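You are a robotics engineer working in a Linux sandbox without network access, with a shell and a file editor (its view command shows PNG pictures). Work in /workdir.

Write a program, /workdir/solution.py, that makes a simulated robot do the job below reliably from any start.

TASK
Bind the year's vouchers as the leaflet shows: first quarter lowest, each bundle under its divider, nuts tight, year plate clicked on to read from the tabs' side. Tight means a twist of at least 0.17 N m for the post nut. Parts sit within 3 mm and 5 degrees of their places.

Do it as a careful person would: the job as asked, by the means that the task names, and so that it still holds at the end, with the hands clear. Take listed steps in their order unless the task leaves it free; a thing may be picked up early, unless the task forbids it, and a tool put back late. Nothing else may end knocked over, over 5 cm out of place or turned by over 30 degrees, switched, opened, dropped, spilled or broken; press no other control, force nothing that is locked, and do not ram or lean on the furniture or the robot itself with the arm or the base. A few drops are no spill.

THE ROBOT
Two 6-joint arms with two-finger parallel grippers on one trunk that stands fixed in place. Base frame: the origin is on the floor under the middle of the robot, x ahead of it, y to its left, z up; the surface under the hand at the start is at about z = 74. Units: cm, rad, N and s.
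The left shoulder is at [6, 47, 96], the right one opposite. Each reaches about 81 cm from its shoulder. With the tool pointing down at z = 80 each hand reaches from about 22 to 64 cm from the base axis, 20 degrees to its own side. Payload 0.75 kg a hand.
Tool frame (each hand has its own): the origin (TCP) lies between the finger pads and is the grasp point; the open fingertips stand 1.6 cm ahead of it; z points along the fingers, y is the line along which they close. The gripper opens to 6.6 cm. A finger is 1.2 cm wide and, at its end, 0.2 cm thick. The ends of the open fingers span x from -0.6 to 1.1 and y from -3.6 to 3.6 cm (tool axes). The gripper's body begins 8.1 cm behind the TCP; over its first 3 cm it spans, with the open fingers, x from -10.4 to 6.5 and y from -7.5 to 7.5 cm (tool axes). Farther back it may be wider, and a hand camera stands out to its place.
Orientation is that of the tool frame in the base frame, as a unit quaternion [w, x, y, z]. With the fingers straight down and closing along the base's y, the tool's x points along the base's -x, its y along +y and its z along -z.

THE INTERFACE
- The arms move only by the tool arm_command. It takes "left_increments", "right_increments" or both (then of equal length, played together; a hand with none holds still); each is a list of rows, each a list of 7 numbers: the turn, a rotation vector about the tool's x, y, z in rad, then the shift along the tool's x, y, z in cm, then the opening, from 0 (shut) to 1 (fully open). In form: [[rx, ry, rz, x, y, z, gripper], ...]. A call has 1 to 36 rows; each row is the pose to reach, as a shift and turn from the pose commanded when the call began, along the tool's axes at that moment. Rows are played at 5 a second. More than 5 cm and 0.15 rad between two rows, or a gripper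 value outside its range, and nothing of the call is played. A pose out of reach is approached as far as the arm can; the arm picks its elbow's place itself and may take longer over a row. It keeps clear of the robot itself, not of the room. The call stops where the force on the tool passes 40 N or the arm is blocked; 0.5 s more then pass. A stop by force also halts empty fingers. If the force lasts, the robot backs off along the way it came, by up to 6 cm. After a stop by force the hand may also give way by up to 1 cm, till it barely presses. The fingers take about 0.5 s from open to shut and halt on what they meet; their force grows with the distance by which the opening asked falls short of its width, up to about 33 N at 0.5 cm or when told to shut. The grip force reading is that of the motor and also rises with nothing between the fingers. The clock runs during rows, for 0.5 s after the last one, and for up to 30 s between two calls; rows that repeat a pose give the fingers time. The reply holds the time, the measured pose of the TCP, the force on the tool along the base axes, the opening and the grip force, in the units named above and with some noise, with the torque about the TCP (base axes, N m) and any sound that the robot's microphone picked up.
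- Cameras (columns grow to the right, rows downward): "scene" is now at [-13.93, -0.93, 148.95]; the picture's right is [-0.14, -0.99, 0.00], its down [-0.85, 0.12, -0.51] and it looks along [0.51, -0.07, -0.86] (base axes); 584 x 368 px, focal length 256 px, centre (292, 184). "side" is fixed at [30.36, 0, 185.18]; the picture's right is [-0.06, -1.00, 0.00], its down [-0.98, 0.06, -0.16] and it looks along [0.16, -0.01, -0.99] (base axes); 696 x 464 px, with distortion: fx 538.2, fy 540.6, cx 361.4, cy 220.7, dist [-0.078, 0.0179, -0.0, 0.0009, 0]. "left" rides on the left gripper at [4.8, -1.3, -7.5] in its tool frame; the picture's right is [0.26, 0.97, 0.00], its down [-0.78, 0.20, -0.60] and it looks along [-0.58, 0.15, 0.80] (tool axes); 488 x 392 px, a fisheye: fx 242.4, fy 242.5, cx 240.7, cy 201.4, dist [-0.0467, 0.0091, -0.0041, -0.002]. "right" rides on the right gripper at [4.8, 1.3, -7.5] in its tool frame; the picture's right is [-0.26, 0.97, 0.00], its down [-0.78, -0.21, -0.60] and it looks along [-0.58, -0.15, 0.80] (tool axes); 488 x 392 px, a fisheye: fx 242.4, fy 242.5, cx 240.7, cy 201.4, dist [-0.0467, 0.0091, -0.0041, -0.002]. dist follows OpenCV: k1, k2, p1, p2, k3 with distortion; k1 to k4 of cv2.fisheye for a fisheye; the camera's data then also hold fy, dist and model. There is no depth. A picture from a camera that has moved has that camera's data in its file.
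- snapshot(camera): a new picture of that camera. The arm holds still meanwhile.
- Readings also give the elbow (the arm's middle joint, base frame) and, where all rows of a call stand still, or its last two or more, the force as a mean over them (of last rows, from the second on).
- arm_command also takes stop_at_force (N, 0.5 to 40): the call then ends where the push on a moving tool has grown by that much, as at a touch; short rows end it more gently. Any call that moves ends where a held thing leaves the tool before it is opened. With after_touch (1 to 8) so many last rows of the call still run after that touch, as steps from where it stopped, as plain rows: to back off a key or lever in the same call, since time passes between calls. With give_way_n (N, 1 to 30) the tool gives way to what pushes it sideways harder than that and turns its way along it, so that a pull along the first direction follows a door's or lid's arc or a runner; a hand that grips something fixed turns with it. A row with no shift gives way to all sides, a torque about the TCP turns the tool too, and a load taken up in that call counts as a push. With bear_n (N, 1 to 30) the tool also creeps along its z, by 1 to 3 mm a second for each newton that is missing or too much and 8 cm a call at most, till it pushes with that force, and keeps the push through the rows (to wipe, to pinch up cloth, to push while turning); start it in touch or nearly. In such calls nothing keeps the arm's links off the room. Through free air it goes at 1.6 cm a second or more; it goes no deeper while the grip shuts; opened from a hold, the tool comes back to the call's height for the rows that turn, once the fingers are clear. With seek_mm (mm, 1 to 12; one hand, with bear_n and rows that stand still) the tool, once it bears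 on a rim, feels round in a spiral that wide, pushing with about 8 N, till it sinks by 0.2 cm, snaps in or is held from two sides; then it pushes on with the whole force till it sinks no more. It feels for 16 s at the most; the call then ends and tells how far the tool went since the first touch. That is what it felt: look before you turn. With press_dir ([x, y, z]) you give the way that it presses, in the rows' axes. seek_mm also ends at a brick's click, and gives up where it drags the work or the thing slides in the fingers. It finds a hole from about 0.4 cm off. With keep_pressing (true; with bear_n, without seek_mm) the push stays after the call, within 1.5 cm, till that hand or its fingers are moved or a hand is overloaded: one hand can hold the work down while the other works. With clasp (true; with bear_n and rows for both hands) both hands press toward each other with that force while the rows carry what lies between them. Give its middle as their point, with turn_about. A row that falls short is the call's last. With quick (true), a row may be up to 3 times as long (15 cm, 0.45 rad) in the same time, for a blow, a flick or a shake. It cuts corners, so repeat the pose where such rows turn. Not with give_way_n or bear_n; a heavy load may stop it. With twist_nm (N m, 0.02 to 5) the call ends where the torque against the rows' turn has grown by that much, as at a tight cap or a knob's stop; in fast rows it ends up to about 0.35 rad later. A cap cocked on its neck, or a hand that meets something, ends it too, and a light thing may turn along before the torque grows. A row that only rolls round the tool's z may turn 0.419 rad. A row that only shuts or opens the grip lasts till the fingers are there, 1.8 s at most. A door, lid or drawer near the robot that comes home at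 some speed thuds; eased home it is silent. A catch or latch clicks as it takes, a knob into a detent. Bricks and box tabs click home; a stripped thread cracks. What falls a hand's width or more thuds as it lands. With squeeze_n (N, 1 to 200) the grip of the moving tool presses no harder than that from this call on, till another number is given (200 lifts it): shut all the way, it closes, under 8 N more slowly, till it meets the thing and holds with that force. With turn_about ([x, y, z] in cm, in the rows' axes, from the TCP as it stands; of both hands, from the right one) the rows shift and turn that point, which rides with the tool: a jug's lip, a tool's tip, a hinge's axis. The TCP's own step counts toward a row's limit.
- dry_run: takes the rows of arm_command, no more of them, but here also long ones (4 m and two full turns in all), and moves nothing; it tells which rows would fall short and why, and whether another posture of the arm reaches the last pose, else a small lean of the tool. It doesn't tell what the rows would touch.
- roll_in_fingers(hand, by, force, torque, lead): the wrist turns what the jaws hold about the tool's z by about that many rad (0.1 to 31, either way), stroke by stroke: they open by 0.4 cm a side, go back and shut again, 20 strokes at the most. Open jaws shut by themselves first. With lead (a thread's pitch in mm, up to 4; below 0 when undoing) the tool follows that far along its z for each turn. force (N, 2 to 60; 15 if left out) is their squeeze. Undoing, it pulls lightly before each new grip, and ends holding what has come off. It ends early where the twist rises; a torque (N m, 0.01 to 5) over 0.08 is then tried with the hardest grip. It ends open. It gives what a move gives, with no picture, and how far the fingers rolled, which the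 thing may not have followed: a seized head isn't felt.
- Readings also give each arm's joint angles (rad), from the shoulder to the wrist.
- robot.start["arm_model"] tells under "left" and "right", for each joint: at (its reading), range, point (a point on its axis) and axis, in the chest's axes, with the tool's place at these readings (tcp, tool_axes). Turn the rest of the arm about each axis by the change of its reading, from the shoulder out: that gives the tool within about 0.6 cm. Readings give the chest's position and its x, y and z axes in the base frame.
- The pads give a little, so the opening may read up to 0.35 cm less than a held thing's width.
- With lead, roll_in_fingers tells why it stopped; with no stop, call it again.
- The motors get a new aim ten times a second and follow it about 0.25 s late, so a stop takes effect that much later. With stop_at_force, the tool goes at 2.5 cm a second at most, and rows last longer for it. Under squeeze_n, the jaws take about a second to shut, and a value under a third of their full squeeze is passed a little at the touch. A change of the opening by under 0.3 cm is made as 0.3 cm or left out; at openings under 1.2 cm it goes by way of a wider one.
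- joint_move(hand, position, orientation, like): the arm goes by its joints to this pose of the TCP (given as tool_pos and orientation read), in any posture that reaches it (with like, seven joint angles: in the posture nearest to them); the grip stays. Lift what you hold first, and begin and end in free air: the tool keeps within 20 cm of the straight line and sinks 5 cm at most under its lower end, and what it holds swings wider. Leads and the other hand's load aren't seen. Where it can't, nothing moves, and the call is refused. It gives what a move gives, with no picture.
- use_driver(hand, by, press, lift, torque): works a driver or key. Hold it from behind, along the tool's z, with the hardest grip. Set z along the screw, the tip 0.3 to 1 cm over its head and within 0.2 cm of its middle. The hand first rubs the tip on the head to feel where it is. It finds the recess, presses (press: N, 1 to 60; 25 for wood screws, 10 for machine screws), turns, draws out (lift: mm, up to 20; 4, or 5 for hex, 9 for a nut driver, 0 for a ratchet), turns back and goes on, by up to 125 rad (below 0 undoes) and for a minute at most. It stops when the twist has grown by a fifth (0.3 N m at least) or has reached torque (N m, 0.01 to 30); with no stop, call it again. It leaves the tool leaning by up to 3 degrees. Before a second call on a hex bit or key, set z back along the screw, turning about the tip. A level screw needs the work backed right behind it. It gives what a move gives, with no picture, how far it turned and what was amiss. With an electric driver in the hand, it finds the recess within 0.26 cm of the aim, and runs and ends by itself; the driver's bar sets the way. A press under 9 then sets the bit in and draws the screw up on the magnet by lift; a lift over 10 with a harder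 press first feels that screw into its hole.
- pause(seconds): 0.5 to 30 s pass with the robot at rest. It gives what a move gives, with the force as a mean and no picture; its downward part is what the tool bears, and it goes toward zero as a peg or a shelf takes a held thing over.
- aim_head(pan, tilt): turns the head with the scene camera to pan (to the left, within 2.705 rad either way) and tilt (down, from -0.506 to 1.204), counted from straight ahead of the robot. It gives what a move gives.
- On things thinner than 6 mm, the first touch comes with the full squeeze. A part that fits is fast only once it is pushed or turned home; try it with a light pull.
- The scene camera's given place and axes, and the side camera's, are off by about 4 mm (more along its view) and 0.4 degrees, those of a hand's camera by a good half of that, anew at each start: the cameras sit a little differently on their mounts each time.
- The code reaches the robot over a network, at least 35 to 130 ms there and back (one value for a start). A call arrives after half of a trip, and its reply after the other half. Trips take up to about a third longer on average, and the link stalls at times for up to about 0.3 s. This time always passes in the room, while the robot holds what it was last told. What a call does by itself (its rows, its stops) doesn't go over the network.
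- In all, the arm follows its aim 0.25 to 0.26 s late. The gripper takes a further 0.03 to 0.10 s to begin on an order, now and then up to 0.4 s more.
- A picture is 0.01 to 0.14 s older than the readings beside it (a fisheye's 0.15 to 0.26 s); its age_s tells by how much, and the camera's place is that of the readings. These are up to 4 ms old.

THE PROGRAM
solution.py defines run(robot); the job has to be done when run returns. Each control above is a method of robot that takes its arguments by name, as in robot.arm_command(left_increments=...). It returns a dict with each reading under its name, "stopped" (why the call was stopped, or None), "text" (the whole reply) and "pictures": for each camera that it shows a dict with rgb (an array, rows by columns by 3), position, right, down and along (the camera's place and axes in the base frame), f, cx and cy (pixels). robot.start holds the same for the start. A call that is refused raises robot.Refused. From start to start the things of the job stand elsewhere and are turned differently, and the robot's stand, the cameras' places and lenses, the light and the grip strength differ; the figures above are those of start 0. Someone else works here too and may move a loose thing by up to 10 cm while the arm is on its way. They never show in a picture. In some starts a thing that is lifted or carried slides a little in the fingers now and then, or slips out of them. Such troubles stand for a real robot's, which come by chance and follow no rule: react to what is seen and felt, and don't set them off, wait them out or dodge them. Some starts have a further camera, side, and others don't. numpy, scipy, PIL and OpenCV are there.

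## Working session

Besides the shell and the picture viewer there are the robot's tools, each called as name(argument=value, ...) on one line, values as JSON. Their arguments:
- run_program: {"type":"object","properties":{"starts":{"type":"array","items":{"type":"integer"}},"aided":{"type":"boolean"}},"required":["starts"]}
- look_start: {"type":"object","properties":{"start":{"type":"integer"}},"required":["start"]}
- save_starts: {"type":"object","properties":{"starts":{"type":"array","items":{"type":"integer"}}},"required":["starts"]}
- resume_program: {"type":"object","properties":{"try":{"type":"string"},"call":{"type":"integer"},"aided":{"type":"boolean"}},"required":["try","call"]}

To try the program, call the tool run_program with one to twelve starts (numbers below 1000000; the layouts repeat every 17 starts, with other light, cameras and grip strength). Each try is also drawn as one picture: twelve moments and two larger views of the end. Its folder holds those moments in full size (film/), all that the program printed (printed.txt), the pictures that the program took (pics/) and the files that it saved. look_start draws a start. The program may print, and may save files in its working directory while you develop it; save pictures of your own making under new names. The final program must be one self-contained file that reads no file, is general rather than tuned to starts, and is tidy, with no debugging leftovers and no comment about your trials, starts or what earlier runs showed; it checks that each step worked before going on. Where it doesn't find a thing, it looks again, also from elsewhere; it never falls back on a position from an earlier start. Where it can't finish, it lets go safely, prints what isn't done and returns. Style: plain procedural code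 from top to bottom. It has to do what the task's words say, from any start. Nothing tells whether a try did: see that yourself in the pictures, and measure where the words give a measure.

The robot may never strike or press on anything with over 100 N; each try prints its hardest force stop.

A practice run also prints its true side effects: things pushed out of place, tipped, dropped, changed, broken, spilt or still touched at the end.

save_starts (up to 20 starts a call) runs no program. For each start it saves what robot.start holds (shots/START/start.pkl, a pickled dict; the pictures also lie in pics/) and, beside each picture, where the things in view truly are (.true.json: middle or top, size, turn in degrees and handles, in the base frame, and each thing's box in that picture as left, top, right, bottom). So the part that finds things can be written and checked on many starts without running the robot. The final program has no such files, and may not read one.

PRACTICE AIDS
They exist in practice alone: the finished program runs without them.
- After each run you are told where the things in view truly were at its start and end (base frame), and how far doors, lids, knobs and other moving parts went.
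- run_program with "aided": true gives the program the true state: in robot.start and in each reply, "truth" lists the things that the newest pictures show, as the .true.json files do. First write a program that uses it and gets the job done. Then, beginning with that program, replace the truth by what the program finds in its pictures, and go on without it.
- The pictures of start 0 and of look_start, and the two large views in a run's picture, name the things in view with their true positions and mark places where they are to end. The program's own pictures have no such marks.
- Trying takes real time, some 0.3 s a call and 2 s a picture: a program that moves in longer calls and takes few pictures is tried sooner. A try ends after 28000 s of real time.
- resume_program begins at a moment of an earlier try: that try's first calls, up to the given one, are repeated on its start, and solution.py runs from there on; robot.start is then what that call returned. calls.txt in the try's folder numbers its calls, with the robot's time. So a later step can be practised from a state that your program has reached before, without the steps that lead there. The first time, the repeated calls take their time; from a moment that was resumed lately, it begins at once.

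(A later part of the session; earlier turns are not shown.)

```bash
cd /workdir; cat src/30_see.py src/35_small.py
```

```text
# ---------------------------------------------------------------- pictures

def project(view, points):
    """The pixels at which the fisheye shows these points of its own frame."""
    picture = view["picture"]
    radius = np.hypot(points[..., 0], points[..., 1]) + 1e-9
    angle = np.arctan2(radius, points[..., 2])
    scale = angle * np.polyval([*picture["dist"][3::-1], 1], angle * angle) / radius
    return np.stack([picture["f"] * points[..., 0] * scale + picture["cx"],
                     picture["fy"] * points[..., 1] * scale + picture["cy"]], -1)


def sample(image, pixels):
    pixels = np.clip(pixels, -5, 2000).astype(np.float32)
    return cv2.remap(image, pixels[..., 0], pixels[..., 1], cv2.INTER_LINEAR)


def camera_pose(view):
    return true_pose(view["hand"], view["joints"]) @ ARM[view["hand"]]["mount"]


def plan_view(view, plane, half, scale):
    """The pixels that show a square grid on a plane given in the base frame, with the grid's steps."""
    steps = np.arange(-round(half * scale), round(half * scale) + 1) / scale
    x, y = np.meshgrid(steps, steps)
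    return project(view, apply(inv(camera_pose(view)) @ plane, np.stack([x, y, 0 * x], -1))), steps


def hull_mask(view, pose, corners):
    """The pixels that a convex body covers; the pose is in the camera's frame."""
    corners = apply(pose, corners)
    shares = np.linspace(0, 1, 9)[:, None, None, None]
    pixels = project(view, (corners[:, None] * shares + corners[None] * (1 - shares)).reshape(-1, 3))
    mask = np.zeros(view["picture"]["rgb"].shape[:2], np.uint8)
    return cv2.fillConvexPoly(mask, cv2.convexHull(np.round(pixels).astype(np.int32)), 1)


def hide(view, mask):
    view["open"] = view["open"] * (1 - cv2.dilate(mask, np.ones((5, 5), np.uint8)))


def field_of_view(hand, picture):
    """What the hand's camera sees past its fingers just now."""
    arm = ARM[hand]
    rows, columns = np.indices(picture["rgb"].shape[:2])
    inside = np.hypot(columns - picture["cx"], rows - picture["cy"]) < 247
    view = {"hand": hand, "picture": picture, "joints": arm["joints"].copy(), "gap": arm["gap"],
            "rgb": picture["rgb"].astype(np.float32), "open": inside.astype(np.float32)}
    for side in (1, -1):
        for sections in (((0, 0.25), (3.0, 1.5)), ((2.9, 2.3), (6.5, 3.6)), ((6.5, 3.6), (10, 3.6))):
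            corners = [(x, side * (arm["gap"] / 2 + y), -back) for back, thick in sections for y in (0, thick)
                       for x in (TIP_FAR - 0.36 * back, TIP_NEAR + 0.22 * back)]
            hide(view, hull_mask(view, inv(arm["mount"]), corners))
    return view


def look(hand):
    """Takes a picture with this hand's camera and sorts its pixels by colour."""
    arm = ARM[hand]
    view = field_of_view(hand, ROBOT.snapshot(camera=hand)["pictures"][hand])
    logs = np.log(cv2.GaussianBlur(view["rgb"], (0, 0), 0.7) + 8)
    tones = np.dstack([logs.mean(2), logs[..., 0] - logs[..., 1], logs[..., 2] - logs[..., 1]])
    if len(arm["table colours"]) < 7:
        pixels, _ = plan_view(view, levelled(true_pose(hand), TABLE), 16, 1)
        seen = sample(tones, pixels)[sample(view["open"], pixels) > 0.9]
        arm["table colours"].append(np.median(seen, 0))
    view["tones"] = tones - np.median(arm["table colours"], 0)
    bare = ((norm(view["tones"][..., 1:], axis=2) < 0.06) * view["open"])[::4, ::4]
    shadow = cv2.GaussianBlur(bare * view["tones"][::4, ::4, 0], (0, 0), 9) / (cv2.GaussianBlur(bare, (0, 0), 9) + 0.03)
    view["tones"][..., 0] -= cv2.resize(shadow, view["open"].shape[::-1])
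    scaled = view["tones"] / np.float32([0.25, 0.09, 0.09])
    centres = (np.array(list(PALETTE.values())) / [0.25, 0.09, 0.09]).astype(np.float32)
    odds = scaled @ centres.T - (centres ** 2).sum(1) / 2
    odds = np.exp(odds - odds.max(2, keepdims=True))
    view["shades"] = {name: np.ascontiguousarray(share) for name, share in zip(PALETTE, np.moveaxis(odds / odds.sum(2, keepdims=True), 2, 0))}
    light, red, blue = np.moveaxis(view["tones"], 2, 0)
    view["shades"]["dark"] = cv2.morphologyEx(view["shades"]["maroon"] + view["shades"]["black"], cv2.MORPH_CLOSE, np.ones((9, 9)))
    view["shades"]["finger"] = np.clip(-light - 0.1, 0, 0.8)
    view["shades"]["metal"] = np.clip(np.min([(blue - red - 0.03) / 0.07, (light + 0.7) / 0.2, (0.3 - np.abs(blue)) / 0.05,
                                              (0.16 - np.abs(red)) / 0.05], 0), 0, 1)
    view["shades"]["grey"] = np.maximum(view["shades"]["black"], view["shades"]["metal"] * (light < -0.15))
    return view


# ---------------------------------------------------------------- outlines
# An outline is an array of edge points: place (3), direction (3), outward direction (3), the depth of the
# side face below it, and the colour inside.

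def edge(start, end, outward, shade, depth=0.0, step=0.25):
    start, end = np.array(start, float), np.array(end, float)
    length = norm(end - start)
    along = (end - start) / length
    return np.array([[*(start + along * distance), *along, *outward, depth, SHADES.index(shade)]
                     for distance in np.linspace(0.2, length - 0.2, max(int(length / step), 3))])


def rectangle(x0, x1, y0, y1, shade, depth=0.0, z=0.0, sides="SNWE"):
    ends = {"S": ((x0, y0, z), (x1, y0, z), (0, -1, 0)), "N": ((x0, y1, z), (x1, y1, z), (0, 1, 0)),
            "W": ((x0, y0, z), (x0, y1, z), (-1, 0, 0)), "E": ((x1, y0, z), (x1, y1, z), (1, 0, 0))}
    return np.vstack([edge(*ends[side], shade, depth) for side in sides])


def circle(x, y, z, radius, shade, outward=1, depth=0.0, count=16):
    angles = np.arange(count) * 2 * np.pi / count
    return np.array([[x + radius * c, y + radius * s, z, -s, c, 0, outward * c, outward * s, 0, depth, SHADES.index(shade)]
                     for c, s in zip(np.cos(angles), np.sin(angles))])


def shade_of(name):
    return "white" if "bundle" in name else {"back": "grey", "cover": "maroon", "bar": "metal"}.get(name, name.split()[0])


def holes_of(name):
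    return [(x, 0.0 if name == "bar" else y) for x, y in POSTS]


def outline(name):
    length, width, thick = SIZE[name]
    x, y, shade, colour = length / 2, width / 2, shade_of(name), name.split()[0]
    parts = [] if name == "back" else [circle(*hole, 0, HOLE_RADIUS, shade, -1, 0.2 * ("divider" in name)) for hole in holes_of(name)]
    if "bundle" in name:
        parts += [rectangle(-4.3, x, -y, y, shade, thick, sides="SNE"), rectangle(-6.57, -4.32, -y, y, colour, sides="WE"),
                  rectangle(-6.57, -4.32, -y, y, colour, thick, sides="SN")]
    elif "divider" in name:
        body, tab = rectangle(-x, x, -y, y, shade, thick), TAB_X[colour]
        parts += [body[(body[:, 7] > -0.5) | (np.abs(body[:, 0] - tab) > 1.8)],
                  rectangle(tab - 1.5, tab + 1.5, -3.95, -y, shade, thick, sides="S")]
    else:
        parts.append(rectangle(-x, x, -y, y, "dark" if name == "cover" else shade, thick * (name != "bar")))
    return np.vstack(parts)


def post_outline(post, eye, low):
    """A post's tip, and its flanks from this height up, as seen from a point in the back's frame."""
    parts = [circle(*post, POST_HEIGHT, TIP_RADIUS, "metal", count=20)]
    across, slant = np.cross((0, 0, 1), eye - (*post, 0)), norm(eye[:2] - post) / (eye[2] - POST_HEIGHT)
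    for outward in (across / norm(across), -across / norm(across)) if slant > 0.15 else ():
        flank = np.array([*post, 0]) + POST_RADIUS * outward
        neck = flank + (0, 0, POST_HEIGHT - 1.2)
        parts.append(edge(neck, neck + (0, 0, 1.2) - (POST_RADIUS - TIP_RADIUS) * outward, outward, "metal", step=0.15))
        if low < POST_HEIGHT - 2:
            parts.append(edge(flank + (0, 0, low), neck, outward, "metal", step=0.25))
    return np.vstack(parts)


def finger_outline(gap):
    parts = []
    for side in (1, -1):
        far, near = np.array([TIP_FAR, side * gap / 2, 0]), np.array([TIP_NEAR, side * gap / 2, 0])
        back = near + (0, side * 0.231, 0)
        parts += [edge(far, far + 2.6 * np.array([-0.353, side * 0.095, -1]), (-1, -side, 0), "finger", step=0.15),
                  edge(far, near, (0, -side, 0), "finger", step=0.12),
                  edge(back, back + 1.6 * np.array([0.21, side * 0.405, -1]), (1, 0, 0), "finger", step=0.1)]
    return np.vstack(parts)


def probe(view, pixels, normal, shades, reach):
    """Looks across edge points for the edge: by colour when far off, by contrast when near.

    Returns how far out it lies and how strong it is; the strength is negative where the view is blocked.
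    """
    offsets = np.arange(-reach - 2, reach + 2.01, 0.25)
    probes = pixels[:, None] + normal[:, None] * offsets[:, None]
    if reach >= 3:
        share = np.zeros(probes.shape[:2], np.float32)
        for shade in np.unique(shades):
            share[shades == shade] = sample(view["shades"][SHADES[int(shade)]], probes[shades == shade])
        strength = -gaussian_filter1d(share, 4, axis=1, order=1) / 0.02
    else:
        colour = sum(sample(view["rgb"], probes + shift * normal[:, None, ::-1] * [-1, 1]) for shift in (-1, 0, 1)) / 3
        strength = norm(gaussian_filter1d(colour, 2.5, axis=1, order=1), axis=2)
    each = np.arange(len(pixels))
    peak = np.argmax((strength * np.exp(-(offsets / reach / 2) ** 2))[:, 8:-8], 1) + 8
    for _ in range(2):
        peak += (strength[each, peak + 1] > strength[each, peak]) * 1 - (strength[each, peak - 1] > strength[each, peak])
    a, b, c = (strength[each, peak + shift] for shift in (-1, 0, 1))
    miss = offsets[peak] + 0.25 * np.clip((a - c) / np.minimum(a - 2 * b + c, -1e-9) / 2, -1, 1)
    return miss, np.where(sample(view["open"], probes).min(1) > 0.5, np.abs(b) * (b >= np.maximum(a, c)) * (b > 0), -1)


def traced(view, pose, edges):
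    """The outline's pixels, and the direction straight out from each."""
    pixels = project(view, apply(pose, edges[:, :3]))
    along, outward = (project(view, apply(pose, edges[:, :3] + 0.01 * edges[:, i:i + 3])) - pixels for i in (3, 6))
    normal = along[:, ::-1] * [-1, 1]
    return pixels, normal * (np.sign((outward * normal).sum(1)) / norm(normal, axis=1))[:, None]


def find_edges(view, pose, edges, reach):
    """Pairs outline points with edges in the picture. Where a side face shows, its top or its foot will do."""
    tops, shades = edges[:, :3], edges[:, 10]
    pixels, normal = traced(view, pose, edges)
    feet = tops - np.outer(edges[:, 9], (0, 0, 1))
    face = ((project(view, apply(pose, feet)) - pixels) * normal).sum(1)
    blurred = (edges[:, 9] > 0.8) & (face > 0.4) & (face <= 3)
    points = np.where(((face > 0) & ~blurred)[:, None], feet, tops)
    miss, strength = probe(view, project(view, apply(pose, points)), normal, shades, reach)
    strength[blurred & (reach < 2)] = -1
    if face.max() > 3:
        top_miss, top_strength = probe(view, pixels, normal, shades, reach)
        on_top = (face > 3) & (top_strength > strength)
        if reach >= 3:
            same = np.abs(top_miss - miss - face) < 1.5
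            on_top = np.where(same, (face > 3) & (np.abs(top_miss) < np.abs(miss)), on_top)
        points[on_top], miss[on_top], strength[on_top] = tops[on_top], top_miss[on_top], top_strength[on_top]
    found = strength > 1
    return points[found], project(view, apply(pose, points[found])), normal[found], miss[found], (strength >= 0).sum()


def fit(view, pose, edges, reaches, slack):
    """Moves a pose, given in the camera's frame, till the outline lies on the picture's edges.

    The slack tells how far it may be off, in its own axes. Returns the pose, its weight matrix, the share
    of the outline that is in view, and the share of that which was found.
    """
    first, hold = pose, np.diag(0.25 / np.array(slack) ** 2)
    for reach in reaches:
        points, pixels, normal, miss, usable = find_edges(view, pose, edges, reach)
        if len(miss) < 8:
            return {"pose": first, "weight": np.zeros((6, 6)), "seen": 0.0, "found": 0.0}
        slopes = np.stack([((project(view, apply(pose @ from_vector(1e-4 * unit), points)) - pixels) * normal).sum(1)
                           for unit in np.eye(6)], 1) * 1e4
        step, drift, pull = np.zeros(6), to_vector(inv(first) @ pose), hold * max(reach / 1.5, 1) ** 2
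        for _ in range(6):
            trust = 1 / (1 + ((miss - slopes @ step) / max(0.3, reach / 4)) ** 2)
            weight = slopes.T @ (slopes * trust[:, None])
            step = np.linalg.solve(weight + pull, slopes.T @ (trust * miss) - pull @ drift)
        pose = pose @ from_vector(step)
    return {"pose": pose, "weight": 4 * weight, "seen": usable / len(edges),
            "found": (np.abs(miss - slopes @ step) < 0.8).sum() / usable}


def find_mount(views):
    """Finds how the camera truly sits on the hand, from the fingers in its pictures."""
    arm, fits = ARM[views[0]["hand"]], []
    for view in views:
        whole = dict(view, open=np.ones_like(view["open"]))
        fits.append(fit(whole, inv(CAMERA_MOUNT[view["hand"]]), finger_outline(view["gap"]),
                        (16, 10, 6, 4, 3, 1.5, 1.5), (0.004, 0.004, 0.004, 1, 1, 1)))
    steps = [to_vector(CAMERA_MOUNT[views[0]["hand"]] @ one["pose"]) for one in fits if one["found"] > 0.75]
    if steps:
        arm["mount"] = inv(from_vector(np.median(steps, 0))) @ CAMERA_MOUNT[views[0]["hand"]]


# ---------------------------------------------------------------- finding the flat parts

def patches(name):
    """Where a part shows its colours and where it doesn't, as weighted rectangles."""
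    x, y = SIZE[name][0] / 2, SIZE[name][1] / 2
    shade, colour = shade_of(name), name.split()[0]
    if "bundle" in name:
        return [(-4.3, x, -y, y, shade, 0.7), (-6.6, -4.3, -y, y, colour, 0.7), (-x - 1.5, x + 1.5, -y - 1.5, y + 1.5, shade, -0.4),
                (-x - 1.5, x + 1.5, -y - 1.5, y + 1.5, colour, -0.6)]
    body = [(-x, x, -y, y, shade, 1.4), (-x - 1.2, x + 1.2, -y - 1.2, y + 1.2, shade, -0.75)]
    return body + ([(TAB_X[colour] - 1.5, TAB_X[colour] + 1.5, -3.9, -y, shade, 0.15)] if "divider" in name else [])


def rough_places(view, names, centre, half, yaws):
    """For each part, the two best matches of its colours around this point, with their scores."""
    scale, rim = 3, 9
    pixels, steps = plan_view(view, flat(*centre), half + rim, scale)
    x, y = np.meshgrid(steps + centre[0], steps + centre[1])
    on_table = sample(view["open"], pixels) * (x > 19) * (x < 86)
    plans = {shade: sample(view["shades"][shade], pixels) * on_table.astype(np.float32)
             for shade in {patch[4] for name in names for patch in patches(name)}}
    size, count, middle = len(steps), len(steps) - 2 * rim * scale, (len(steps) - 1) / 2
    matches = {name: [] for name in names}
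    for yaw in yaws:
        spin = cv2.getRotationMatrix2D((middle, middle), np.degrees(yaw), 1)
        sums = {shade: cv2.integral(cv2.warpAffine(plan, spin, (size, size)), sdepth=cv2.CV_32F) for shade, plan in plans.items()}
        for name in names:
< truncated lines 273-283 >
...atches


def share_of(view, pose, bounds, shade, z=0.0):
    """How much of this rectangle has the colour, as far as it is in view; the pose is in the camera's frame."""
    x, y = np.meshgrid(np.linspace(*bounds[:2], 14)[1:-1], np.linspace(*bounds[2:], 10)[1:-1])
    pixels = project(view, apply(pose, np.stack([x, y, 0 * x + z], -1)))
    shown = sample(view["open"], pixels)
    return (sample(view["shades"][shade], pixels) * shown).sum() / max(shown.sum(), 12)


def post_contrast(view, pose, low=0.5):
    """How much the posts stand out from what is behind them; the pose is in the camera's frame."""
    contrasts = []
    for post in POSTS:
        across = np.cross((0, 0, 1), inv(pose)[:3, 3] - (*post, 0))
        points = np.array([[(*post, z) + shift * across / norm(across) for shift in (-0.6, 0, 0.6)]
                           for z in np.linspace(low, POST_HEIGHT - 0.2, 30)])
        pixels = project(view, apply(pose, points))
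        shown, colours = sample(view["open"], pixels).min(1) > 0.5, sample(view["rgb"], pixels)
        contrasts.append(np.median(norm(colours[:, ::2] - colours[:, 1:2], axis=2).min(1)[shown]) if shown.sum() > 9 else np.nan)
    return np.mean(contrasts)


def right_way_round(view, name, pose):
    """Tells a part's sides apart by its posts, stud or tab. None if the picture can't."""
    ways = [pose, pose @ flat(yaw=np.pi)]
    if name == "back":
        votes = [post_contrast(view, way) / 6 for way in ways]
        if "back" in PLACE:
            votes = [2 * np.cos(yaw_of(inv(PLACE["back"]) @ camera_pose(view) @ way)) for way in ways]
    elif name == "cover":
        votes = [2 - 2 * share_of(view, way, (-0.9, 0.9, STUD_Y - 0.3, STUD_Y + 0.3), "maroon", 0.5) for way in ways]
    elif "divider" in name:
        votes = [2 * share_of(view, way, patches(name)[2][:4], shade_of(name)) for way in ways]
    else:
        return pose
    return ways[int(np.argmax(votes))] if max(votes) > 1 and max(votes) > 2 * min(votes) and np.isfinite(votes).all() else None


def hole_depth(view, pose, radius):
    """How much darker or redder a spot is than the ring round it; the pose is in the camera's frame."""
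    spot, ring = (sample(view["tones"], project(view, apply(pose, circle(0, 0, 0, r, "metal")[None, :, :3])))[0] for r in (0.18, radius))
    change = np.median(ring, 0) - spot.mean(0)
    return change[0] + change[2] - change[1]


def fit_part(view, name, guess, either_way=False, slack=LOOSE):
    """Fits a flat part from a guess in the camera's frame. Returns the sighting, or None if it isn't there."""
    edges, fits = outline(name), []
    for roll, stiff in ((0, LEVEL), (0, slack), (0.08, LEVEL[:5] + (5,)), (-0.08, LEVEL[:5] + (5,)))[:1 if slack == LEVEL else 4]:
        pose = fit(view, guess @ frame(turn(0, roll)), edges, (10, 6, 4, 3, 2.5), stiff)["pose"]
        pose = right_way_round(view, name, pose) if either_way else pose
        if pose is not None:
            fits.append(fit(view, pose, edges, (4, 3, 2.5, 1.5, 1.25)[2 * (stiff == LEVEL and not fits):], slack))
            if fits[-1]["found"] > 0.9 or fits[-1]["seen"] < 0.3:
                break
    best = max(fits, key=lambda one: one["found"], default=None)
    if best is None or best["seen"] < 0.45 or best["found"] < 0.72:
        return None
    if any(share_of(view, best["pose"], bounds, shade) < 0.4 for *bounds, shade, weight in patches(name) if weight > 0.5):
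        return None
    return dict(best, hand=view["hand"], joints=view["joints"], name=name)


def seen_pose(sighting):
    return camera_pose(sighting) @ sighting["pose"]


def resting_height(name):
    """How high a part's top lies at the start."""
    return (TABLE if "bundle" in name or name in ("back", "plate", *NUTS) else REST) + SIZE[name][2]


def search(view, tops, centre, half):
    """Sightings of those flat parts that the picture shows; for each, the height of its top is given."""
    camera, plane, sightings = camera_pose(view), np.mean(list(tops.values())), {}
    for name, matches in rough_places(view, list(tops), (*centre, plane), half, np.radians(np.arange(0, 360, 10))).items():
        for score, guess in matches:
            eye = camera[:3, 3]
            guess[:3, 3] = eye + (guess[:3, 3] - eye) * (eye[2] - tops[name]) / (eye[2] - plane)
            sighting = score > 0.3 and fit_part(view, name, inv(camera) @ guess, True, LEVEL if name == "bar" else LOOSE)
            if not sighting or tilt_of(seen_pose(sighting)) > 0.3 or abs(seen_pose(sighting)[2, 3] - plane) > 4:
                continue
            if name != "bar" or max(hole_depth(view, sighting["pose"] @ flat(x, y), 0.65) for x, y in holes_of(name)) > 0.3:
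                sightings[name] = sighting
                break
    return sightings


def find_posts(view, guess, low):
    """The back's pose from its posts, which show from this height up, if they are within 6 mm of the guess."""
    pose, steps = inv(camera_pose(view)) @ guess, np.linspace(-0.6, 0.6, 41)
    smooth = cv2.GaussianBlur(view["rgb"], (0, 0), 0.6)
    slopes = [cv2.Scharr(smooth, cv2.CV_32F, *order) / 32 for order in ((1, 0), (0, 1))]
    outlines, scores = [post_outline(post, inv(pose)[:3, 3], low) for post in POSTS], []
    for edges in outlines:
        normal = traced(view, pose, edges)[1]
        shifts = np.array([(x, y, 0) for x in steps for y in steps])
        pixels = project(view, apply(pose, edges[:, :3] + shifts[:, None]))
        shown = sample(view["open"], pixels)
        if shown[len(shifts) // 2, :20].mean() < 0.7:
            return None
        across, along = (norm(sample(slopes[0], pixels) * way[:, :1] + sample(slopes[1], pixels) * way[:, 1:], axis=2)
                         for way in (normal, normal[:, ::-1] * [-1, 1]))
        clarity = np.maximum(across - along, 0)
        scores.append(((clarity / (clarity + 6) * shown).sum(1) / np.maximum(shown.sum(1), 0.7 * len(edges))).reshape(41, 41))
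    scores = [cv2.dilate(score, np.ones((3, 1))) / 2 + score / 2 - 0.1 * (steps[:, None] ** 2 + steps ** 2) for score in scores]
    both = scores[0][:, :, None] + scores[1][:, None] - 0.3 * (steps[:, None] - steps) ** 2
    i, first, second = np.unravel_index(np.argmax(both), both.shape)
    change = flat(steps[i], POSTS[0][1] + (steps[first] + steps[second]) / 2, 0, (steps[second] - steps[first]) / 7) @ flat(y=-POSTS[0][1])
    result = fit(view, pose @ change, np.vstack(outlines), (1.25, 1.25), (0.001, 0.001, 0.01, 0.05, 0.05, 0.05))
    DBG[:] = [both.max() / 2, min(scores[0][i, first], scores[1][i, second]), result["found"], result["seen"]]
    return levelled(camera_pose(view) @ result["pose"]) if min(scores[0][i, first], scores[1][i, second]) > 0.3 else None


# ---------------------------------------------------------------- calibration

def calibrate(rounds=2):
    """Adjusts each arm's joint offsets and footing, and the marks, till all sightings agree."""
    size = 24 + 4 * len(MARKS)
    leeway = [0.02, 0.015, 0.015, 0.05, 0.04, 0.06, 0.008, 0.008, 1e-4, 0.4, 0.4, 0.5] * 2
    for mark in MARKS:
        leeway += [3, 30, 30, mark["height leeway"]]
    hold = 1 / np.array(leeway) ** 2
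    for left in range(rounds - 1, -1, -1):
        state = np.r_[ARM["left"]["errors"], ARM["right"]["errors"],
                      np.ravel([[0, 0, 0, mark["pose"][2, 3] - mark["height"]] for mark in MARKS])]
        normal, gradient = np.diag(hold), hold * state
        for index, mark in enumerate(MARKS):
            place = mark["pose"][:3, 3]
            for sighting in mark["sightings"]:
                hand = sighting["hand"]
                tips, pivots, axes = chain(hand, sighting["joints"] + ARM[hand]["errors"][:6])
                miss = to_vector(inv(mark["pose"]) @ base_error(hand) @ tips @ ARM[hand]["mount"] @ sighting["pose"])
                axes, pivots = np.vstack([axes, np.eye(3)]), np.vstack([pivots, [SHOULDER[hand]] * 3])
                slopes = np.vstack([np.c_[axes, np.cross(axes, place - pivots)], np.eye(6)[3:]]).T
                slopes = np.c_[np.kron(np.eye(2), mark["pose"][:3, :3].T) @ slopes, -np.eye(6)[:, 2:]]
                weight = sighting["certainty"] / (1 + miss @ sighting["certainty"] @ miss / (12 * 4 ** max(left - 1, 0)))
                slots = np.r_[12 * HANDS.index(hand) + np.arange(12), 24 + 4 * index + np.arange(4)]
                normal[np.ix_(slots, slots)] += slopes.T @ weight @ slopes
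                gradient[slots] += slopes.T @ weight @ miss
        step = -np.linalg.solve(normal, gradient)
        for index, hand in enumerate(HANDS):
            ARM[hand]["errors"] = ARM[hand]["errors"] + step[12 * index:12 * index + 12]
        for mark, (yaw, x, y, z) in zip(MARKS, step[24:size].reshape(-1, 4)):
            mark["pose"] = mark["pose"] @ flat(x, y, z, yaw)


def add_sighting(sighting, tolerance=0.25, height=None):
    """Files a sighting of a level part under its mark, or under a new one if the part has moved."""
    pose = seen_pose(sighting)
    floor = np.diag([0.006 if "divider" in sighting["name"] else 0.003, 0.002, 0.001, 0.02, 0.02, 0.03]) ** 2
    sighting["certainty"] = inv(inv(sighting["weight"] + 1e-3 * np.eye(6)) + floor)
    marks = [mark for mark in MARKS if mark["name"] == sighting["name"] and mark["current"]]
    if not marks or apart(marks[0]["pose"], levelled(pose))[0] > tolerance or apart(marks[0]["pose"], levelled(pose))[1] > tolerance / 8:
        forget_mark(sighting["name"])
        marks = [{"name": sighting["name"], "pose": levelled(pose, height), "sightings": [], "current": True,
                  "height": height or pose[2, 3], "height leeway": 0.05 if height else 1.0}]
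        MARKS.append(marks[0])
    marks[0]["sightings"].append(sighting)


def forget_mark(name):
    for mark in MARKS:
        mark["current"] &= mark["name"] != name


# ---------------------------------------------------------------- finding the nuts and the plate

def lettering(scale, blur):
    """The plate's face at so many pixels to the cm, rows along y, with the places of its pixels."""
    face = np.ones((171, 401), np.float32)
    for digit, x in YEAR:
        cv2.polylines(face, [np.round((np.array(DIGITS[digit]) + (x + 2, 0.85)) * 100).astype(np.int32)], False, 0, 19)
    x, y = np.meshgrid(np.arange(-int(2 * scale), int(2 * scale) + 1) / scale, np.arange(-int(0.8 * scale), int(0.8 * scale) + 1) / scale)
    return sample(cv2.GaussianBlur(face, (0, 0), 100 * blur), np.dstack([x + 2, y + 0.85]) * 100), np.dstack([x, y, 0 * x])


def fit_plate(view, pose, slack=LEVEL):
    """Lays the lettering on the picture; poses are in the camera's frame. Returns the pose and the likeness."""
    first, hold, likeness = pose, np.diag(0.25 / np.array(slack) ** 2), 0.0
    pixel = norm(pose[:3, 3]) / view["picture"]["f"]
    for blur in (0.2, 0.2, 0.2, 0.12, 0.12, 0.06, 0.06, 0.0, 0.0, 0.0):
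        grey = cv2.GaussianBlur(view["rgb"].mean(2), (0, 0), max(blur / pixel, 0.3))
        face, points = lettering(14, np.hypot(blur, 0.9 * pixel))
        shown = sample(view["open"], project(view, apply(pose, points))) > 0.9
        if shown.mean() < 0.3:
            return first, 0.0
        values, *moved = (sample(grey, project(view, apply(pose @ from_vector(step), points)))[shown]
                          for step in np.vstack([np.zeros(6), np.diag([0.03] * 3 + [0.05] * 3), -np.diag([0.03] * 3 + [0.05] * 3)]))
        slopes = (np.array(moved[:6]) - moved[6:]).T / ([0.06] * 3 + [0.1] * 3)
        terms = np.c_[slopes, face[shown], np.ones(shown.sum()), points[shown][:, 0]] / (3 * values.std() + 1)
        normal, drift = terms.T @ terms, np.r_[hold @ to_vector(inv(first) @ pose), 0, 0, 0]
        normal[:6, :6] += hold
        step = np.linalg.solve(normal, -terms.T @ values / (3 * values.std() + 1) - drift)
        pose, likeness = pose @ from_vector(np.clip(step[:6], -0.25, 0.25)), np.corrcoef(values, face[shown])[0, 1]
    return pose, likeness


def find_plate(view, centre, half, z=TABLE + 0.9):
    """The plate's pose near this point, or None."""
    scale, camera = 7, camera_pose(view)
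    pixels, steps = plan_view(view, flat(*centre, z), half + 2.5, scale)
    grey = sample(cv2.GaussianBlur(view["rgb"].mean(2), (0, 0), 0.6), pixels)
    plain = (norm(view["tones"][..., 1:], axis=2) < 0.11) * view["open"]
    plain = cv2.blur(sample(plain.astype(np.float32), pixels), (13, 13))
    face, matches, middle = lettering(scale, 0.11)[0], [], (len(steps) - 1) / 2
    for yaw in np.radians(np.arange(0, 360, 9)):
        spin = cv2.getRotationMatrix2D((middle, middle), np.degrees(yaw), 1)
        score = cv2.matchTemplate(cv2.warpAffine(grey, spin, grey.shape), face, cv2.TM_CCOEFF_NORMED)
        i0, j0 = face.shape[0] // 2, face.shape[1] // 2
        _, best, _, (j, i) = cv2.minMaxLoc(score * (cv2.warpAffine(plain, spin, grey.shape)[i0:-i0, j0:-j0] > 0.4))
        matches.append((best, flat(*centre, z, yaw) @ flat(steps[j + j0], steps[i + i0])))
    fits = [fit_plate(view, inv(camera) @ guess) for score, guess in sorted(matches, key=lambda match: -match[0])[:5] if score > 0.4]
    pose, likeness = max(fits, key=lambda one: one[1], default=(None, 0))
    return levelled(camera @ pose) if likeness > 0.8 else None


def fit_nut(view, pose, slack=LEVEL):
    """Fits a nut's rim and hole; poses are in the camera's frame. Returns None if it isn't there."""
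    edges = np.vstack([circle(0, 0, 0, 1.22, "metal", count=32), circle(0, 0, 0, 0.36, "metal", -1)])
    result = fit(view, pose, edges, (2.9, 2.5, 2, 1.5, 1.25), (slack[0], slack[1], 0.001, *slack[3:]))
    return result["pose"] if result["found"] > 0.5 and result["seen"] > 0.3 else None


def find_nuts(view, centre, half, z=TABLE + 1.3):
    """The poses of the nuts that lie free near this point."""
    scale, camera = 7, camera_pose(view)
    pixels, steps = plan_view(view, flat(*centre, z), half + 2.5, scale)
    light, red, blue = np.moveaxis(sample(view["tones"], pixels), 2, 0)
    radii = np.hypot(*np.mgrid[-17:18, -17:18]) / scale

    def mean(image, inner, outer):
        ring = ((radii >= inner) & (radii < outer)).astype(np.float32)
        return cv2.filter2D(image.astype(np.float32), -1, ring / ring.sum())

    hole = mean(light, 0.55, 1.1) - mean(light, 0, 0.3)
    sheen = mean(blue - red, 0.45, 1.1) - mean(blue - red, 1.5, 2.4)
    free = (mean(np.hypot(red, blue) < 0.1, 1.5, 2.4) > 0.55) * (mean(np.hypot(red, blue) < 0.3, 0.5, 1.1) > 0.9)
    score = np.minimum(hole / 0.12, sheen / 0.03) * free * (mean(sample(view["open"], pixels), 0, 1.3) > 0.9)
    score, nuts = score * (hole > 0) * np.clip(hole, 0, 1) ** 0.5 * (score > 1), []
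    for _ in range(3):
        _, best, _, (j, i) = cv2.minMaxLoc(score)
        pose = fit_nut(view, inv(camera) @ flat(centre[0] + steps[j], centre[1] + steps[i], z)) if best > 0 else None
        if pose is not None and hole_depth(view, pose, 0.85) > 0.2:
            nuts.append(levelled(camera @ pose))
        cv2.circle(score, (j, i), 2 * scale, 0, -1)
    return nuts
```

```bash
cd /workdir; cat src/40_survey.py src/50_plan.py
```

```text
# ---------------------------------------------------------------- keeping track of the parts

def seat(name):
    """Where a part belongs, in the back's frame."""
    if name in NUTS:
        return flat(*POSTS[NUTS.index(name)], seat("bar")[2, 3] + SIZE[name][2])
    if name == "plate":
        return flat(0, STUD_Y, seat("cover")[2, 3] + SIZE[name][2])
    layers = LAYERS[:LAYERS.index(name) + 1] if name in LAYERS else []
    return flat(0, POSTS[0][1] * (name == "bar"), sum(SIZE[layer][2] for layer in layers))


def stack_height():
    return sum(SIZE[name][2] for name in STACK if name in LAYERS)


def corners_of(name, margin=0.0):
    length, width, thick = SIZE[name]
    low = -3.95 if "divider" in name else -width / 2
    return np.array([(x, y, z) for x in (-length / 2 - margin, length / 2 + margin) for y in (low - margin, width / 2 + margin)
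                     for z in (0, -thick)])


def covers(name, point, margin):
    corners, local = corners_of(name, margin), apply(inv(PLACE[name]), point)
    return (corners.min(0)[:2] < local[:2]).all() and (local[:2] < corners.max(0)[:2]).all()


def loose_nuts(view, centre, half):
    """The nuts that the picture shows, without the holes and letters of other parts."""
    others = [name for name in PLACE if name not in NUTS and name not in STACK]
    return [pose for pose in find_nuts(view, centre, half) if not any(covers(name, pose[:3, 3], 0.2) for name in others)]


def middle_of(view):
    camera = camera_pose(view)
    return camera[:2, 3] + 12 * camera[:2, 2]


def lookout(hand, radius, bearing, z, twist, lean):
    bearing, twist = -SIDE[hand] * bearing, -SIDE[hand] * twist
    place = SHOULDER[hand] + radius * turn(2, bearing)[:, 0]
    return flat(place[0], place[1], z) @ pointing_down(bearing + twist, lean)


def use(hand):
    """Gets the other hand out of the way."""
    park(HANDS[1 - HANDS.index(hand)])


def find_leaflet(picture):
    """The middle of the foot of the white board that stands behind the work."""
    x, y = np.meshgrid(np.arange(58, 98, 0.5), np.arange(-58, 58, 0.5), indexing="ij")
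    rays = (np.dstack([x, y, 0 * x + TABLE]) - picture["position"]) @ np.transpose([picture[axis] for axis in ("right", "down", "along")])
    logs = np.log(8 + sample(picture["rgb"].astype(np.float32), rays[..., :2] / rays[..., 2:] * picture["f"] + (picture["cx"], picture["cy"])))
    blue, light = logs[..., 2] - logs[..., 0], logs.mean(2)
    white = np.clip((blue - np.median(blue[:20])) / 0.15, 0, 1) * (light > np.median(light[:20]) - 0.4)
    pattern = np.full((20, int(2 * LEAFLET_WIDTH) + 16), -0.7, np.float32)
    pattern[8:, 8:-8] = 1
    _, _, _, (j, i) = cv2.minMaxLoc(cv2.matchTemplate(white, pattern, cv2.TM_CCORR))
    return x[i + 8, 0], y[0, j + pattern.shape[1] // 2]


def survey():
    """Looks over the table with the head and each hand, calibrates the arms and notes where things are."""
    for hand in HANDS:
        park(hand)
    ROBOT.aim_head(pan=0.0, tilt=0.8)
    LEAFLET[:] = find_leaflet(ROBOT.snapshot(camera="scene")["pictures"]["scene"])
    nuts, tops = [], {name: resting_height(name) for name in ["back"] + LAYERS[:-1]}
    for hand in HANDS:
        views = []
        for spot in LOOKOUTS:
            use(hand)
            travel(hand, lookout(hand, *spot))
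            views.append(look(hand))
        find_mount(views)
        for view in views:
            for name, sighting in search(view, tops, middle_of(view), 22).items():
                add_sighting(sighting, 6, tops[name])
            calibrate(4)
        calibrate(6)
        for mark in sorted(MARKS, key=lambda mark: len(mark["sightings"])):
            PLACE[mark["name"]] = mark["pose"]
        for view in views:
            for name in {"bar", "plate"} - set(PLACE):
                if (pose := sight(view, name, middle_of(view), 20)) is not None:
                    PLACE[name] = pose
        nuts += [pose for view in views for pose in loose_nuts(view, middle_of(view), 18)]
    for name in NUTS:
        nuts = [pose for pose in nuts if not any(covers(other, pose[:3, 3], 0.5) for other in PLACE)]
        if nuts:
            PLACE[name] = max(nuts, key=lambda pose: sum(apart(pose, other)[0] < 1.5 for other in nuts))
    for name in set(tops) - set(PLACE):
        locate(name)
    RESTS.extend(at_height(PLACE[name], REST) for name in tops if PLACE[name][2, 3] - SIZE[name][2] > REST - 0.4)


def sight_flat(view, name, guess, centre, half):
    """A flat part's pose, at the guess or else around the centre. None if the picture doesn't show it."""
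    camera, slack = camera_pose(view), LEVEL if name == "bar" else LOOSE
    sighting = fit_part(view, name, inv(camera) @ guess, name != "bar", slack)
    for top in (guess[2, 3], TABLE + SIZE[name][2])[:1 + (name == "bar")]:
        sighting = sighting or search(view, {name: top}, centre, half).get(name)
    if sighting is None:
        return None
    pose = seen_pose(sighting)
    if tilt_of(pose) > 0.04:
        level = fit_part(view, name, inv(camera) @ levelled(pose, guess[2, 3]), slack=LEVEL[:5] + (0.3,))
        return levelled(seen_pose(level)) if level and level["found"] > sighting["found"] - (0.3 if name == "back" else 0.08) else pose
    if name != "bar" and sighting["found"] > 0.85:
        add_sighting(sighting)
        calibrate()
    return levelled(seen_pose(sighting))


def sight(view, name, centre=None, half=14):
    """Where the picture shows a resting part, at its last place or around the centre. None if it doesn't."""
    last = PLACE[name] if name in PLACE else flat(*centre, resting_height(name))
    centre = last[:2, 3] if centre is None else centre
    if name == "plate":
        return find_plate(view, centre, half)
    if name in NUTS:
        twins = [PLACE[other] for other in NUTS if other != name and other in PLACE and other not in STACK]
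        nuts = [pose for pose in loose_nuts(view, centre, half) if all(norm((pose - twin)[:2, 3]) > 1.5 for twin in twins)]
        return min(nuts, key=lambda pose: apart(pose, last)[0], default=None)
    if name == "back" and STACK:
        top = [layer for layer in STACK if layer in LAYERS[:-1]][-1]
        pose = sight_flat(view, top, last @ seat(top), centre, half)
        return None if pose is None else levelled(pose @ inv(seat(top)), last[2, 3])
    return sight_flat(view, name, last, centre, half)


def overlook(hand, point, z):
    """A pose from which the hand's camera looks down on this point."""
    bearing = np.arctan2(*(point - SHOULDER[hand][:2])[::-1])
    return within_reach(hand, flat(*point, z, bearing) @ flat(x=-1.5) @ pointing_down())


def locate(name, hint=None):
    """Looks for a part: first where it was last, then over the whole table, nearest places first."""
    hint = (PLACE[name] if name in PLACE else PLACE.get(hint, flat(50)))[:2, 3]
    points = [np.array([x, y]) for x in (29, 46, 63) for y in range(-56, 57, 14)]
    for point in [hint] + sorted(points, key=lambda point: norm(point - hint)):
        hand = "left" if point[1] > 0 else "right"
        use(hand)
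        rise(hand)
        set_grip(hand, FULL_OPENING)
        travel(hand, overlook(hand, point, 88))
        view = look(hand)
        if (pose := sight(view, name, middle_of(view), 18)) is not None:
            PLACE[name] = pose
            return
    raise Trouble(f"the {name} is nowhere to be seen")

# ---------------------------------------------------------------- planning

def hand_points(gap):
    """Points on the face of the gripper's body, on the camera and on the fingers."""
    points = [(x, y, -9.7) for x in np.linspace(-10.4, 6.5, 13) for y in np.linspace(-7.5, 7.5, 11)]
    points += [(x, y, -9.0) for x in (4, 5, 6) for y in np.linspace(-2.4, 2.4, 5)]
    for back in np.arange(0, 9.7, 0.6):
        thick = np.interp(back, (0, 2.9, 3.0, 6.5), (0.23, 1.4, 2.3, 3.6))
        points += [(x, side * (gap / 2 + y), -back) for side in (1, -1) for y in (0, thick / 2, thick)
                   for x in np.linspace(TIP_FAR - 0.36 * back, TIP_NEAR + 0.22 * back, 2 + int(back / 1.5))]
    return np.array(points)


def gap_to_box(points, pose, low, high):
    """How far the points stay from a box that reaches from its pose down to the table."""
    local = apply(inv(pose), points)
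    return np.c_[low - local[:, :2], local[:, :2] - high, local[:, 2]].max(1).min()


def gap_to_posts(points, back):
    return min(gap_to_box(points, back @ flat(*post, POST_HEIGHT), -0.7, 0.7) for post in POSTS)


def room(points, ignore):
    """How far the points stay from the leaflet, the robot's stand, the card rests, the binder and the parts."""
    x, y, z = points.T
    gaps = [np.maximum(LEAFLET[0] - 2 + 0.2 * (z - TABLE) - x, np.abs(y - LEAFLET[1]) - LEAFLET_WIDTH / 2 - 1.5).min(),
            np.maximum(x - STAND_EDGE, z - STAND_TOP).min()]
    for name in set(PLACE) - set(ignore) - set(STACK):
        corners = corners_of(name)[:, :2]
        gaps.append(gap_to_box(points, PLACE[name], corners.min(0), corners.max(0)))
    if "rests" not in ignore:
        gaps += [gap_to_box(points, rest, -5, 5) for rest in RESTS]
    if "back" not in ignore:
        gaps += [gap_to_posts(points, PLACE["back"]), gap_to_box(points, PLACE["back"] @ flat(z=stack_height()), (-7.3, -4), (7.3, 3))]
    return min(gaps)


def footprint(name, margin):
    length, width, thick = SIZE[name]
    return np.array([(x, y, -thick) for x in np.linspace(-1, 1, int(length) + 4) * (length / 2 + margin * (0.6 if length > 5 else 1))
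                     for y in np.linspace(-1, 1, int(width) + 4) * (width / 2 + margin)])


def free_room(name, pose, ignore=()):
    """How much room is left round a part, with space for the fingers, if it is put down there."""
    return room(apply(raised(pose, -1), footprint(name, 2.2)), (name, *ignore))


def on_rest(name, pose):
    return pose[2, 3] - SIZE[name][2] > TABLE + 0.6


def grips(name, pose):
    """The ways to take a part: a cost, the hand's pose in the part's frame, and the width between the fingers."""
    length, width, thick = SIZE[name]
    depth = thick - 0.3 if "bundle" in name else {"back": 0.4, "cover": 0.6, "bar": 0.4, "plate": 0.6}.get(name, 0.55)
    depth = depth if on_rest(name, pose) else min(depth, thick + 0.05)
    offsets, yaws = (0,), (0, np.pi)
    if name in NUTS:
        depth, yaws = 0.9, np.arange(16) * np.pi / 8
    elif name == "plate":
        yaws = np.arange(4) * np.pi / 2
    elif "divider" in name:
        offsets = [x for x in (0, -1.1, 1.1, -2, 2, -5.9, 5.9) if abs(x - TAB_X[name.split()[0]]) > 2.7]
    else:
        offsets = (0, -1, 1, -2, 2) + (-3.5, 3.5) * ("bundle" in name) + (-5.9, 5.9) * (name == "cover")
    for lean in (0, 0.15, 0.3, 0.45, 0.6, 0.72):
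        for yaw in yaws:
            across = abs(np.sin(yaw)) > 0.5 and name == "plate"
            for offset in offsets:
                middle = 0.0 if name in NUTS and lean == 0 else (TIP_NEAR + TIP_FAR) / 2
                grip = flat(offset, 0, 0.48 * np.sin(lean) - depth, yaw) @ pointing_down(0, lean) @ flat(x=-middle)
                yield lean + 0.12 * abs(offset) + 0.2 * across, grip, length if across else width


def opening_for(width):
    return min(width + 1.8, FULL_OPENING)


def pickups(name, pose):
    """The grips with which a hand can take the part from this pose, the best first."""
    options, ignore = [], [name] + ["rests"] * int(on_rest(name, pose))
    for cost, grip, width in grips(name, pose):
        for hand in HANDS:
            if reachable(hand, pose @ grip, 0.4) and reachable(hand, raised(pose @ grip, 3.5), 0.4):
                points = apply(pose @ grip, hand_points(opening_for(width)))
                spare = min(room(points, ignore), gap_to_posts(points, pose) if name == "back" else 9)
                if spare > 0.05 and points[:, 2].min() > TABLE - 0.25:
                    twist = abs(joints_for(hand, pose @ grip)[5])
                    options.append((cost + max(0.6 - spare, 0) + 0.02 * twist, hand, grip, width))
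    return [option[1:] for option in sorted(options, key=lambda option: option[0])]


def can_place(hand, grip, goal):
    return reachable(hand, goal @ grip, 0.5) and reachable(hand, at_height(goal @ grip, CLEAR), 0.5)


def mounting_pose(name, hand, grip):
    """Where the part goes on the binder, turned to suit this grip if it may be."""
    yaws = np.arange(16) * np.pi / 8 if name in NUTS else (0, np.pi) if name == "bar" else (0,)
    return min([PLACE["back"] @ seat(name) @ flat(yaw=yaw) for yaw in yaws],
               key=lambda goal: abs(joints_for(hand, goal @ grip)[5]) - 9 * can_place(hand, grip, goal))


def can_mount(name, hand, grip):
    if np.arccos(-grip[2, 2]) > (0.05 if name in NUTS else 0.35 if name == "plate" else 0.65) or abs(grip[0, 3]) > 3.0:
        return False
    goal = mounting_pose(name, hand, grip)
    return can_place(hand, grip, goal) and (name not in LAYERS or gap_to_posts(apply(goal @ grip, hand_points(FULL_OPENING)), PLACE["back"]) > 0.3)


def staging_place(name, hand, grip, suits=lambda hand, grip: True):
    """A free place where this hand can put the part down so that a grip that suits can take it again."""
    thick, places = SIZE[name][2], []
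    if resting_height(name) > REST + thick - 0.1:
        places += [(rest[0, 3] - 99, raised(rest, thick) @ flat(yaw=yaw), ["rests"]) for rest in RESTS for yaw in (0, np.pi)]
    if "divider" not in name:
        for x in range(26, 58, 3):
            for y in range(-54, 55, 3):
                outward = np.array([x, y]) - SHOULDER[hand][:2]
                if 34 < norm(outward) < 58:
                    cost = norm(np.array([x, y]) - PLACE[name][:2, 3]) + 3 * max(norm(outward) - 54, 0)
                    yaw = np.arctan2(outward[1], outward[0]) - yaw_of(grip @ pointing_down())
                    places += [(cost + 5 * abs(twist), flat(x, y, TABLE + thick, yaw + twist), []) for twist in (0, -0.6, 0.6)]
    tried = 0
    for _, goal, ignore in sorted(places, key=lambda place: place[0]):
        if free_room(name, goal, ignore) > (-1.0 if ignore else 0.5) and can_place(hand, grip, goal):
            if room(apply(goal @ grip, hand_points(FULL_OPENING)), [name, *ignore]) > 0.3 and (tried := tried + 1) < 40:
                if any(suits(*option[:2]) for option in pickups(name, goal)):
                    return goal
    return None


def pressing_pose(name, hand, spot):
    """The most upright pose in which the shut fingertips bear on this spot of a part's top, or None."""
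    for lean in (0.3, 0.45, 0.6, 0.75):
        press = spot @ pointing_down(0, lean) @ flat(x=-TIP_NEAR)
        points = apply(press, hand_points(0))
        if reachable(hand, raised(press, 2), 0.3) and min(room(points, [name]), gap_to_posts(points, PLACE["back"])) > 0.2:
            return press
    return None


def drags(name, suits):
    """Ways to pull a part nearer with the fingertips, the best first: the hand, its first and last pose, the shift."""
    pose, options = PLACE[name], []
    needed = min(room(apply(pose, footprint(name, 0)), [name]), 0.3) - 0.05
    for hand in HANDS:
        outward = pose[:2, 3] - SHOULDER[hand][:2]
        spots = [flat(*apply(pose, (x, 0, 0)), np.arctan2(outward[1], outward[0]))
                 for x in (0, -1, 1, -2.5, 2.5, -4.5, 4.5) if abs(x) < SIZE[name][0] / 2 - 1]
        spot = next((spot for spot in spots if pressing_pose(name, hand, spot) is not None), None)
        for slant in () if spot is None else (0, -0.3, 0.3, -0.6, 0.6, -0.9, 0.9):
            spare, gain = 1.0, 0
            for distance in np.arange(1.5, 16, 1.5):
                shift = flat(*(-distance * turn(2, slant) @ spot[:3, 0]))
                spare, end = min(spare, room(apply(shift @ pose, footprint(name, 0)), [name])), pressing_pose(name, hand, shift @ spot)
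                if spare < needed or end is None:
                    break
                cost = 60 - 25 * gain - distance * np.cos(slant) * (1 if gain < 2 else -1) - 4 * spare
                options.append((cost, hand, pressing_pose(name, hand, spot), end, shift))
                if gain == 2:
                    break
                ways = pickups(name, shift @ pose)
                gain = bool(ways) + any(suits(*option[:2]) for option in ways)
    return [option[1:] for option in sorted(options, key=lambda option: option[0])]


def binder_places():
    """Places for the binder that both hands reach pointing down, the best first, each with what lies in the way."""
    places = []
    for x in np.arange(26.5, 37, 1.5):
        for y in np.arange(-9, 8, 1.5):
            for slant in (0, -0.25, 0.25):
                pose = flat(x, y, TABLE + 0.4, np.pi / 2 + slant)
                if all(reachable(hand, flat(x, y + 2 * shift, 87) @ pointing_down(), 0.5) for hand in HANDS for shift in (-1, 1)):
                    if free_room("back", pose, PLACE) >= 0.2:
                        blockers = [name for name in PLACE if name != "back" and free_room("back", pose, set(PLACE) - {name}) < 0.2]
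                        cost = len(blockers) + 0.01 * np.hypot(x - 29, y + 1) + 0.3 * abs(slant) - 0.1 * min(free_room("back", pose, blockers), 2)
                        places.append((cost, pose, blockers))
    return [place[1:] for place in sorted(places, key=lambda place: place[0])]


def viewpoint(hand, name, hover, points, rank):
    """A pose near the hover from which the camera sees these points past the fingers and the held part.

    Each higher rank gives another one, well away from those before it.
    """
    arm = ARM[hand]
    view = field_of_view(hand, arm["lens"])
    hide(view, hull_mask(view, inv(arm["mount"]) @ arm["held"], corners_of(name)))
    margin = cv2.distanceTransform(np.pad(view["open"][1:-1, 1:-1], 1).astype(np.uint8), cv2.DIST_L2, 3)
    shifts = np.array([(x, y, z) for x in np.arange(-14, 14.1) for y in np.arange(-14, 14.1) for z in (2, 3.5, 5, 7)])
    camera = hover @ arm["mount"]
    rays = points - camera[:3, 3] - shifts[:, None]
    spare = sample(margin, project(view, rays @ camera[:3, :3])).min(1)
    costs = norm(shifts, axis=1) + 6 * (norm(rays[..., :2], axis=2) / -rays[..., 2]).max(1) + 2 * np.maximum(18 - spare, 0)
    chosen = []
    for shift in shifts[np.argsort(costs)]:
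        if all(norm(shift - other) > 4 for other in chosen) and reachable(hand, flat(*shift) @ hover, 0.8):
            chosen.append(shift)
            if len(chosen) > rank:
                break
    if not chosen:
        raise Trouble("the binder is out of reach")
    return flat(*chosen[-1]) @ hover
```

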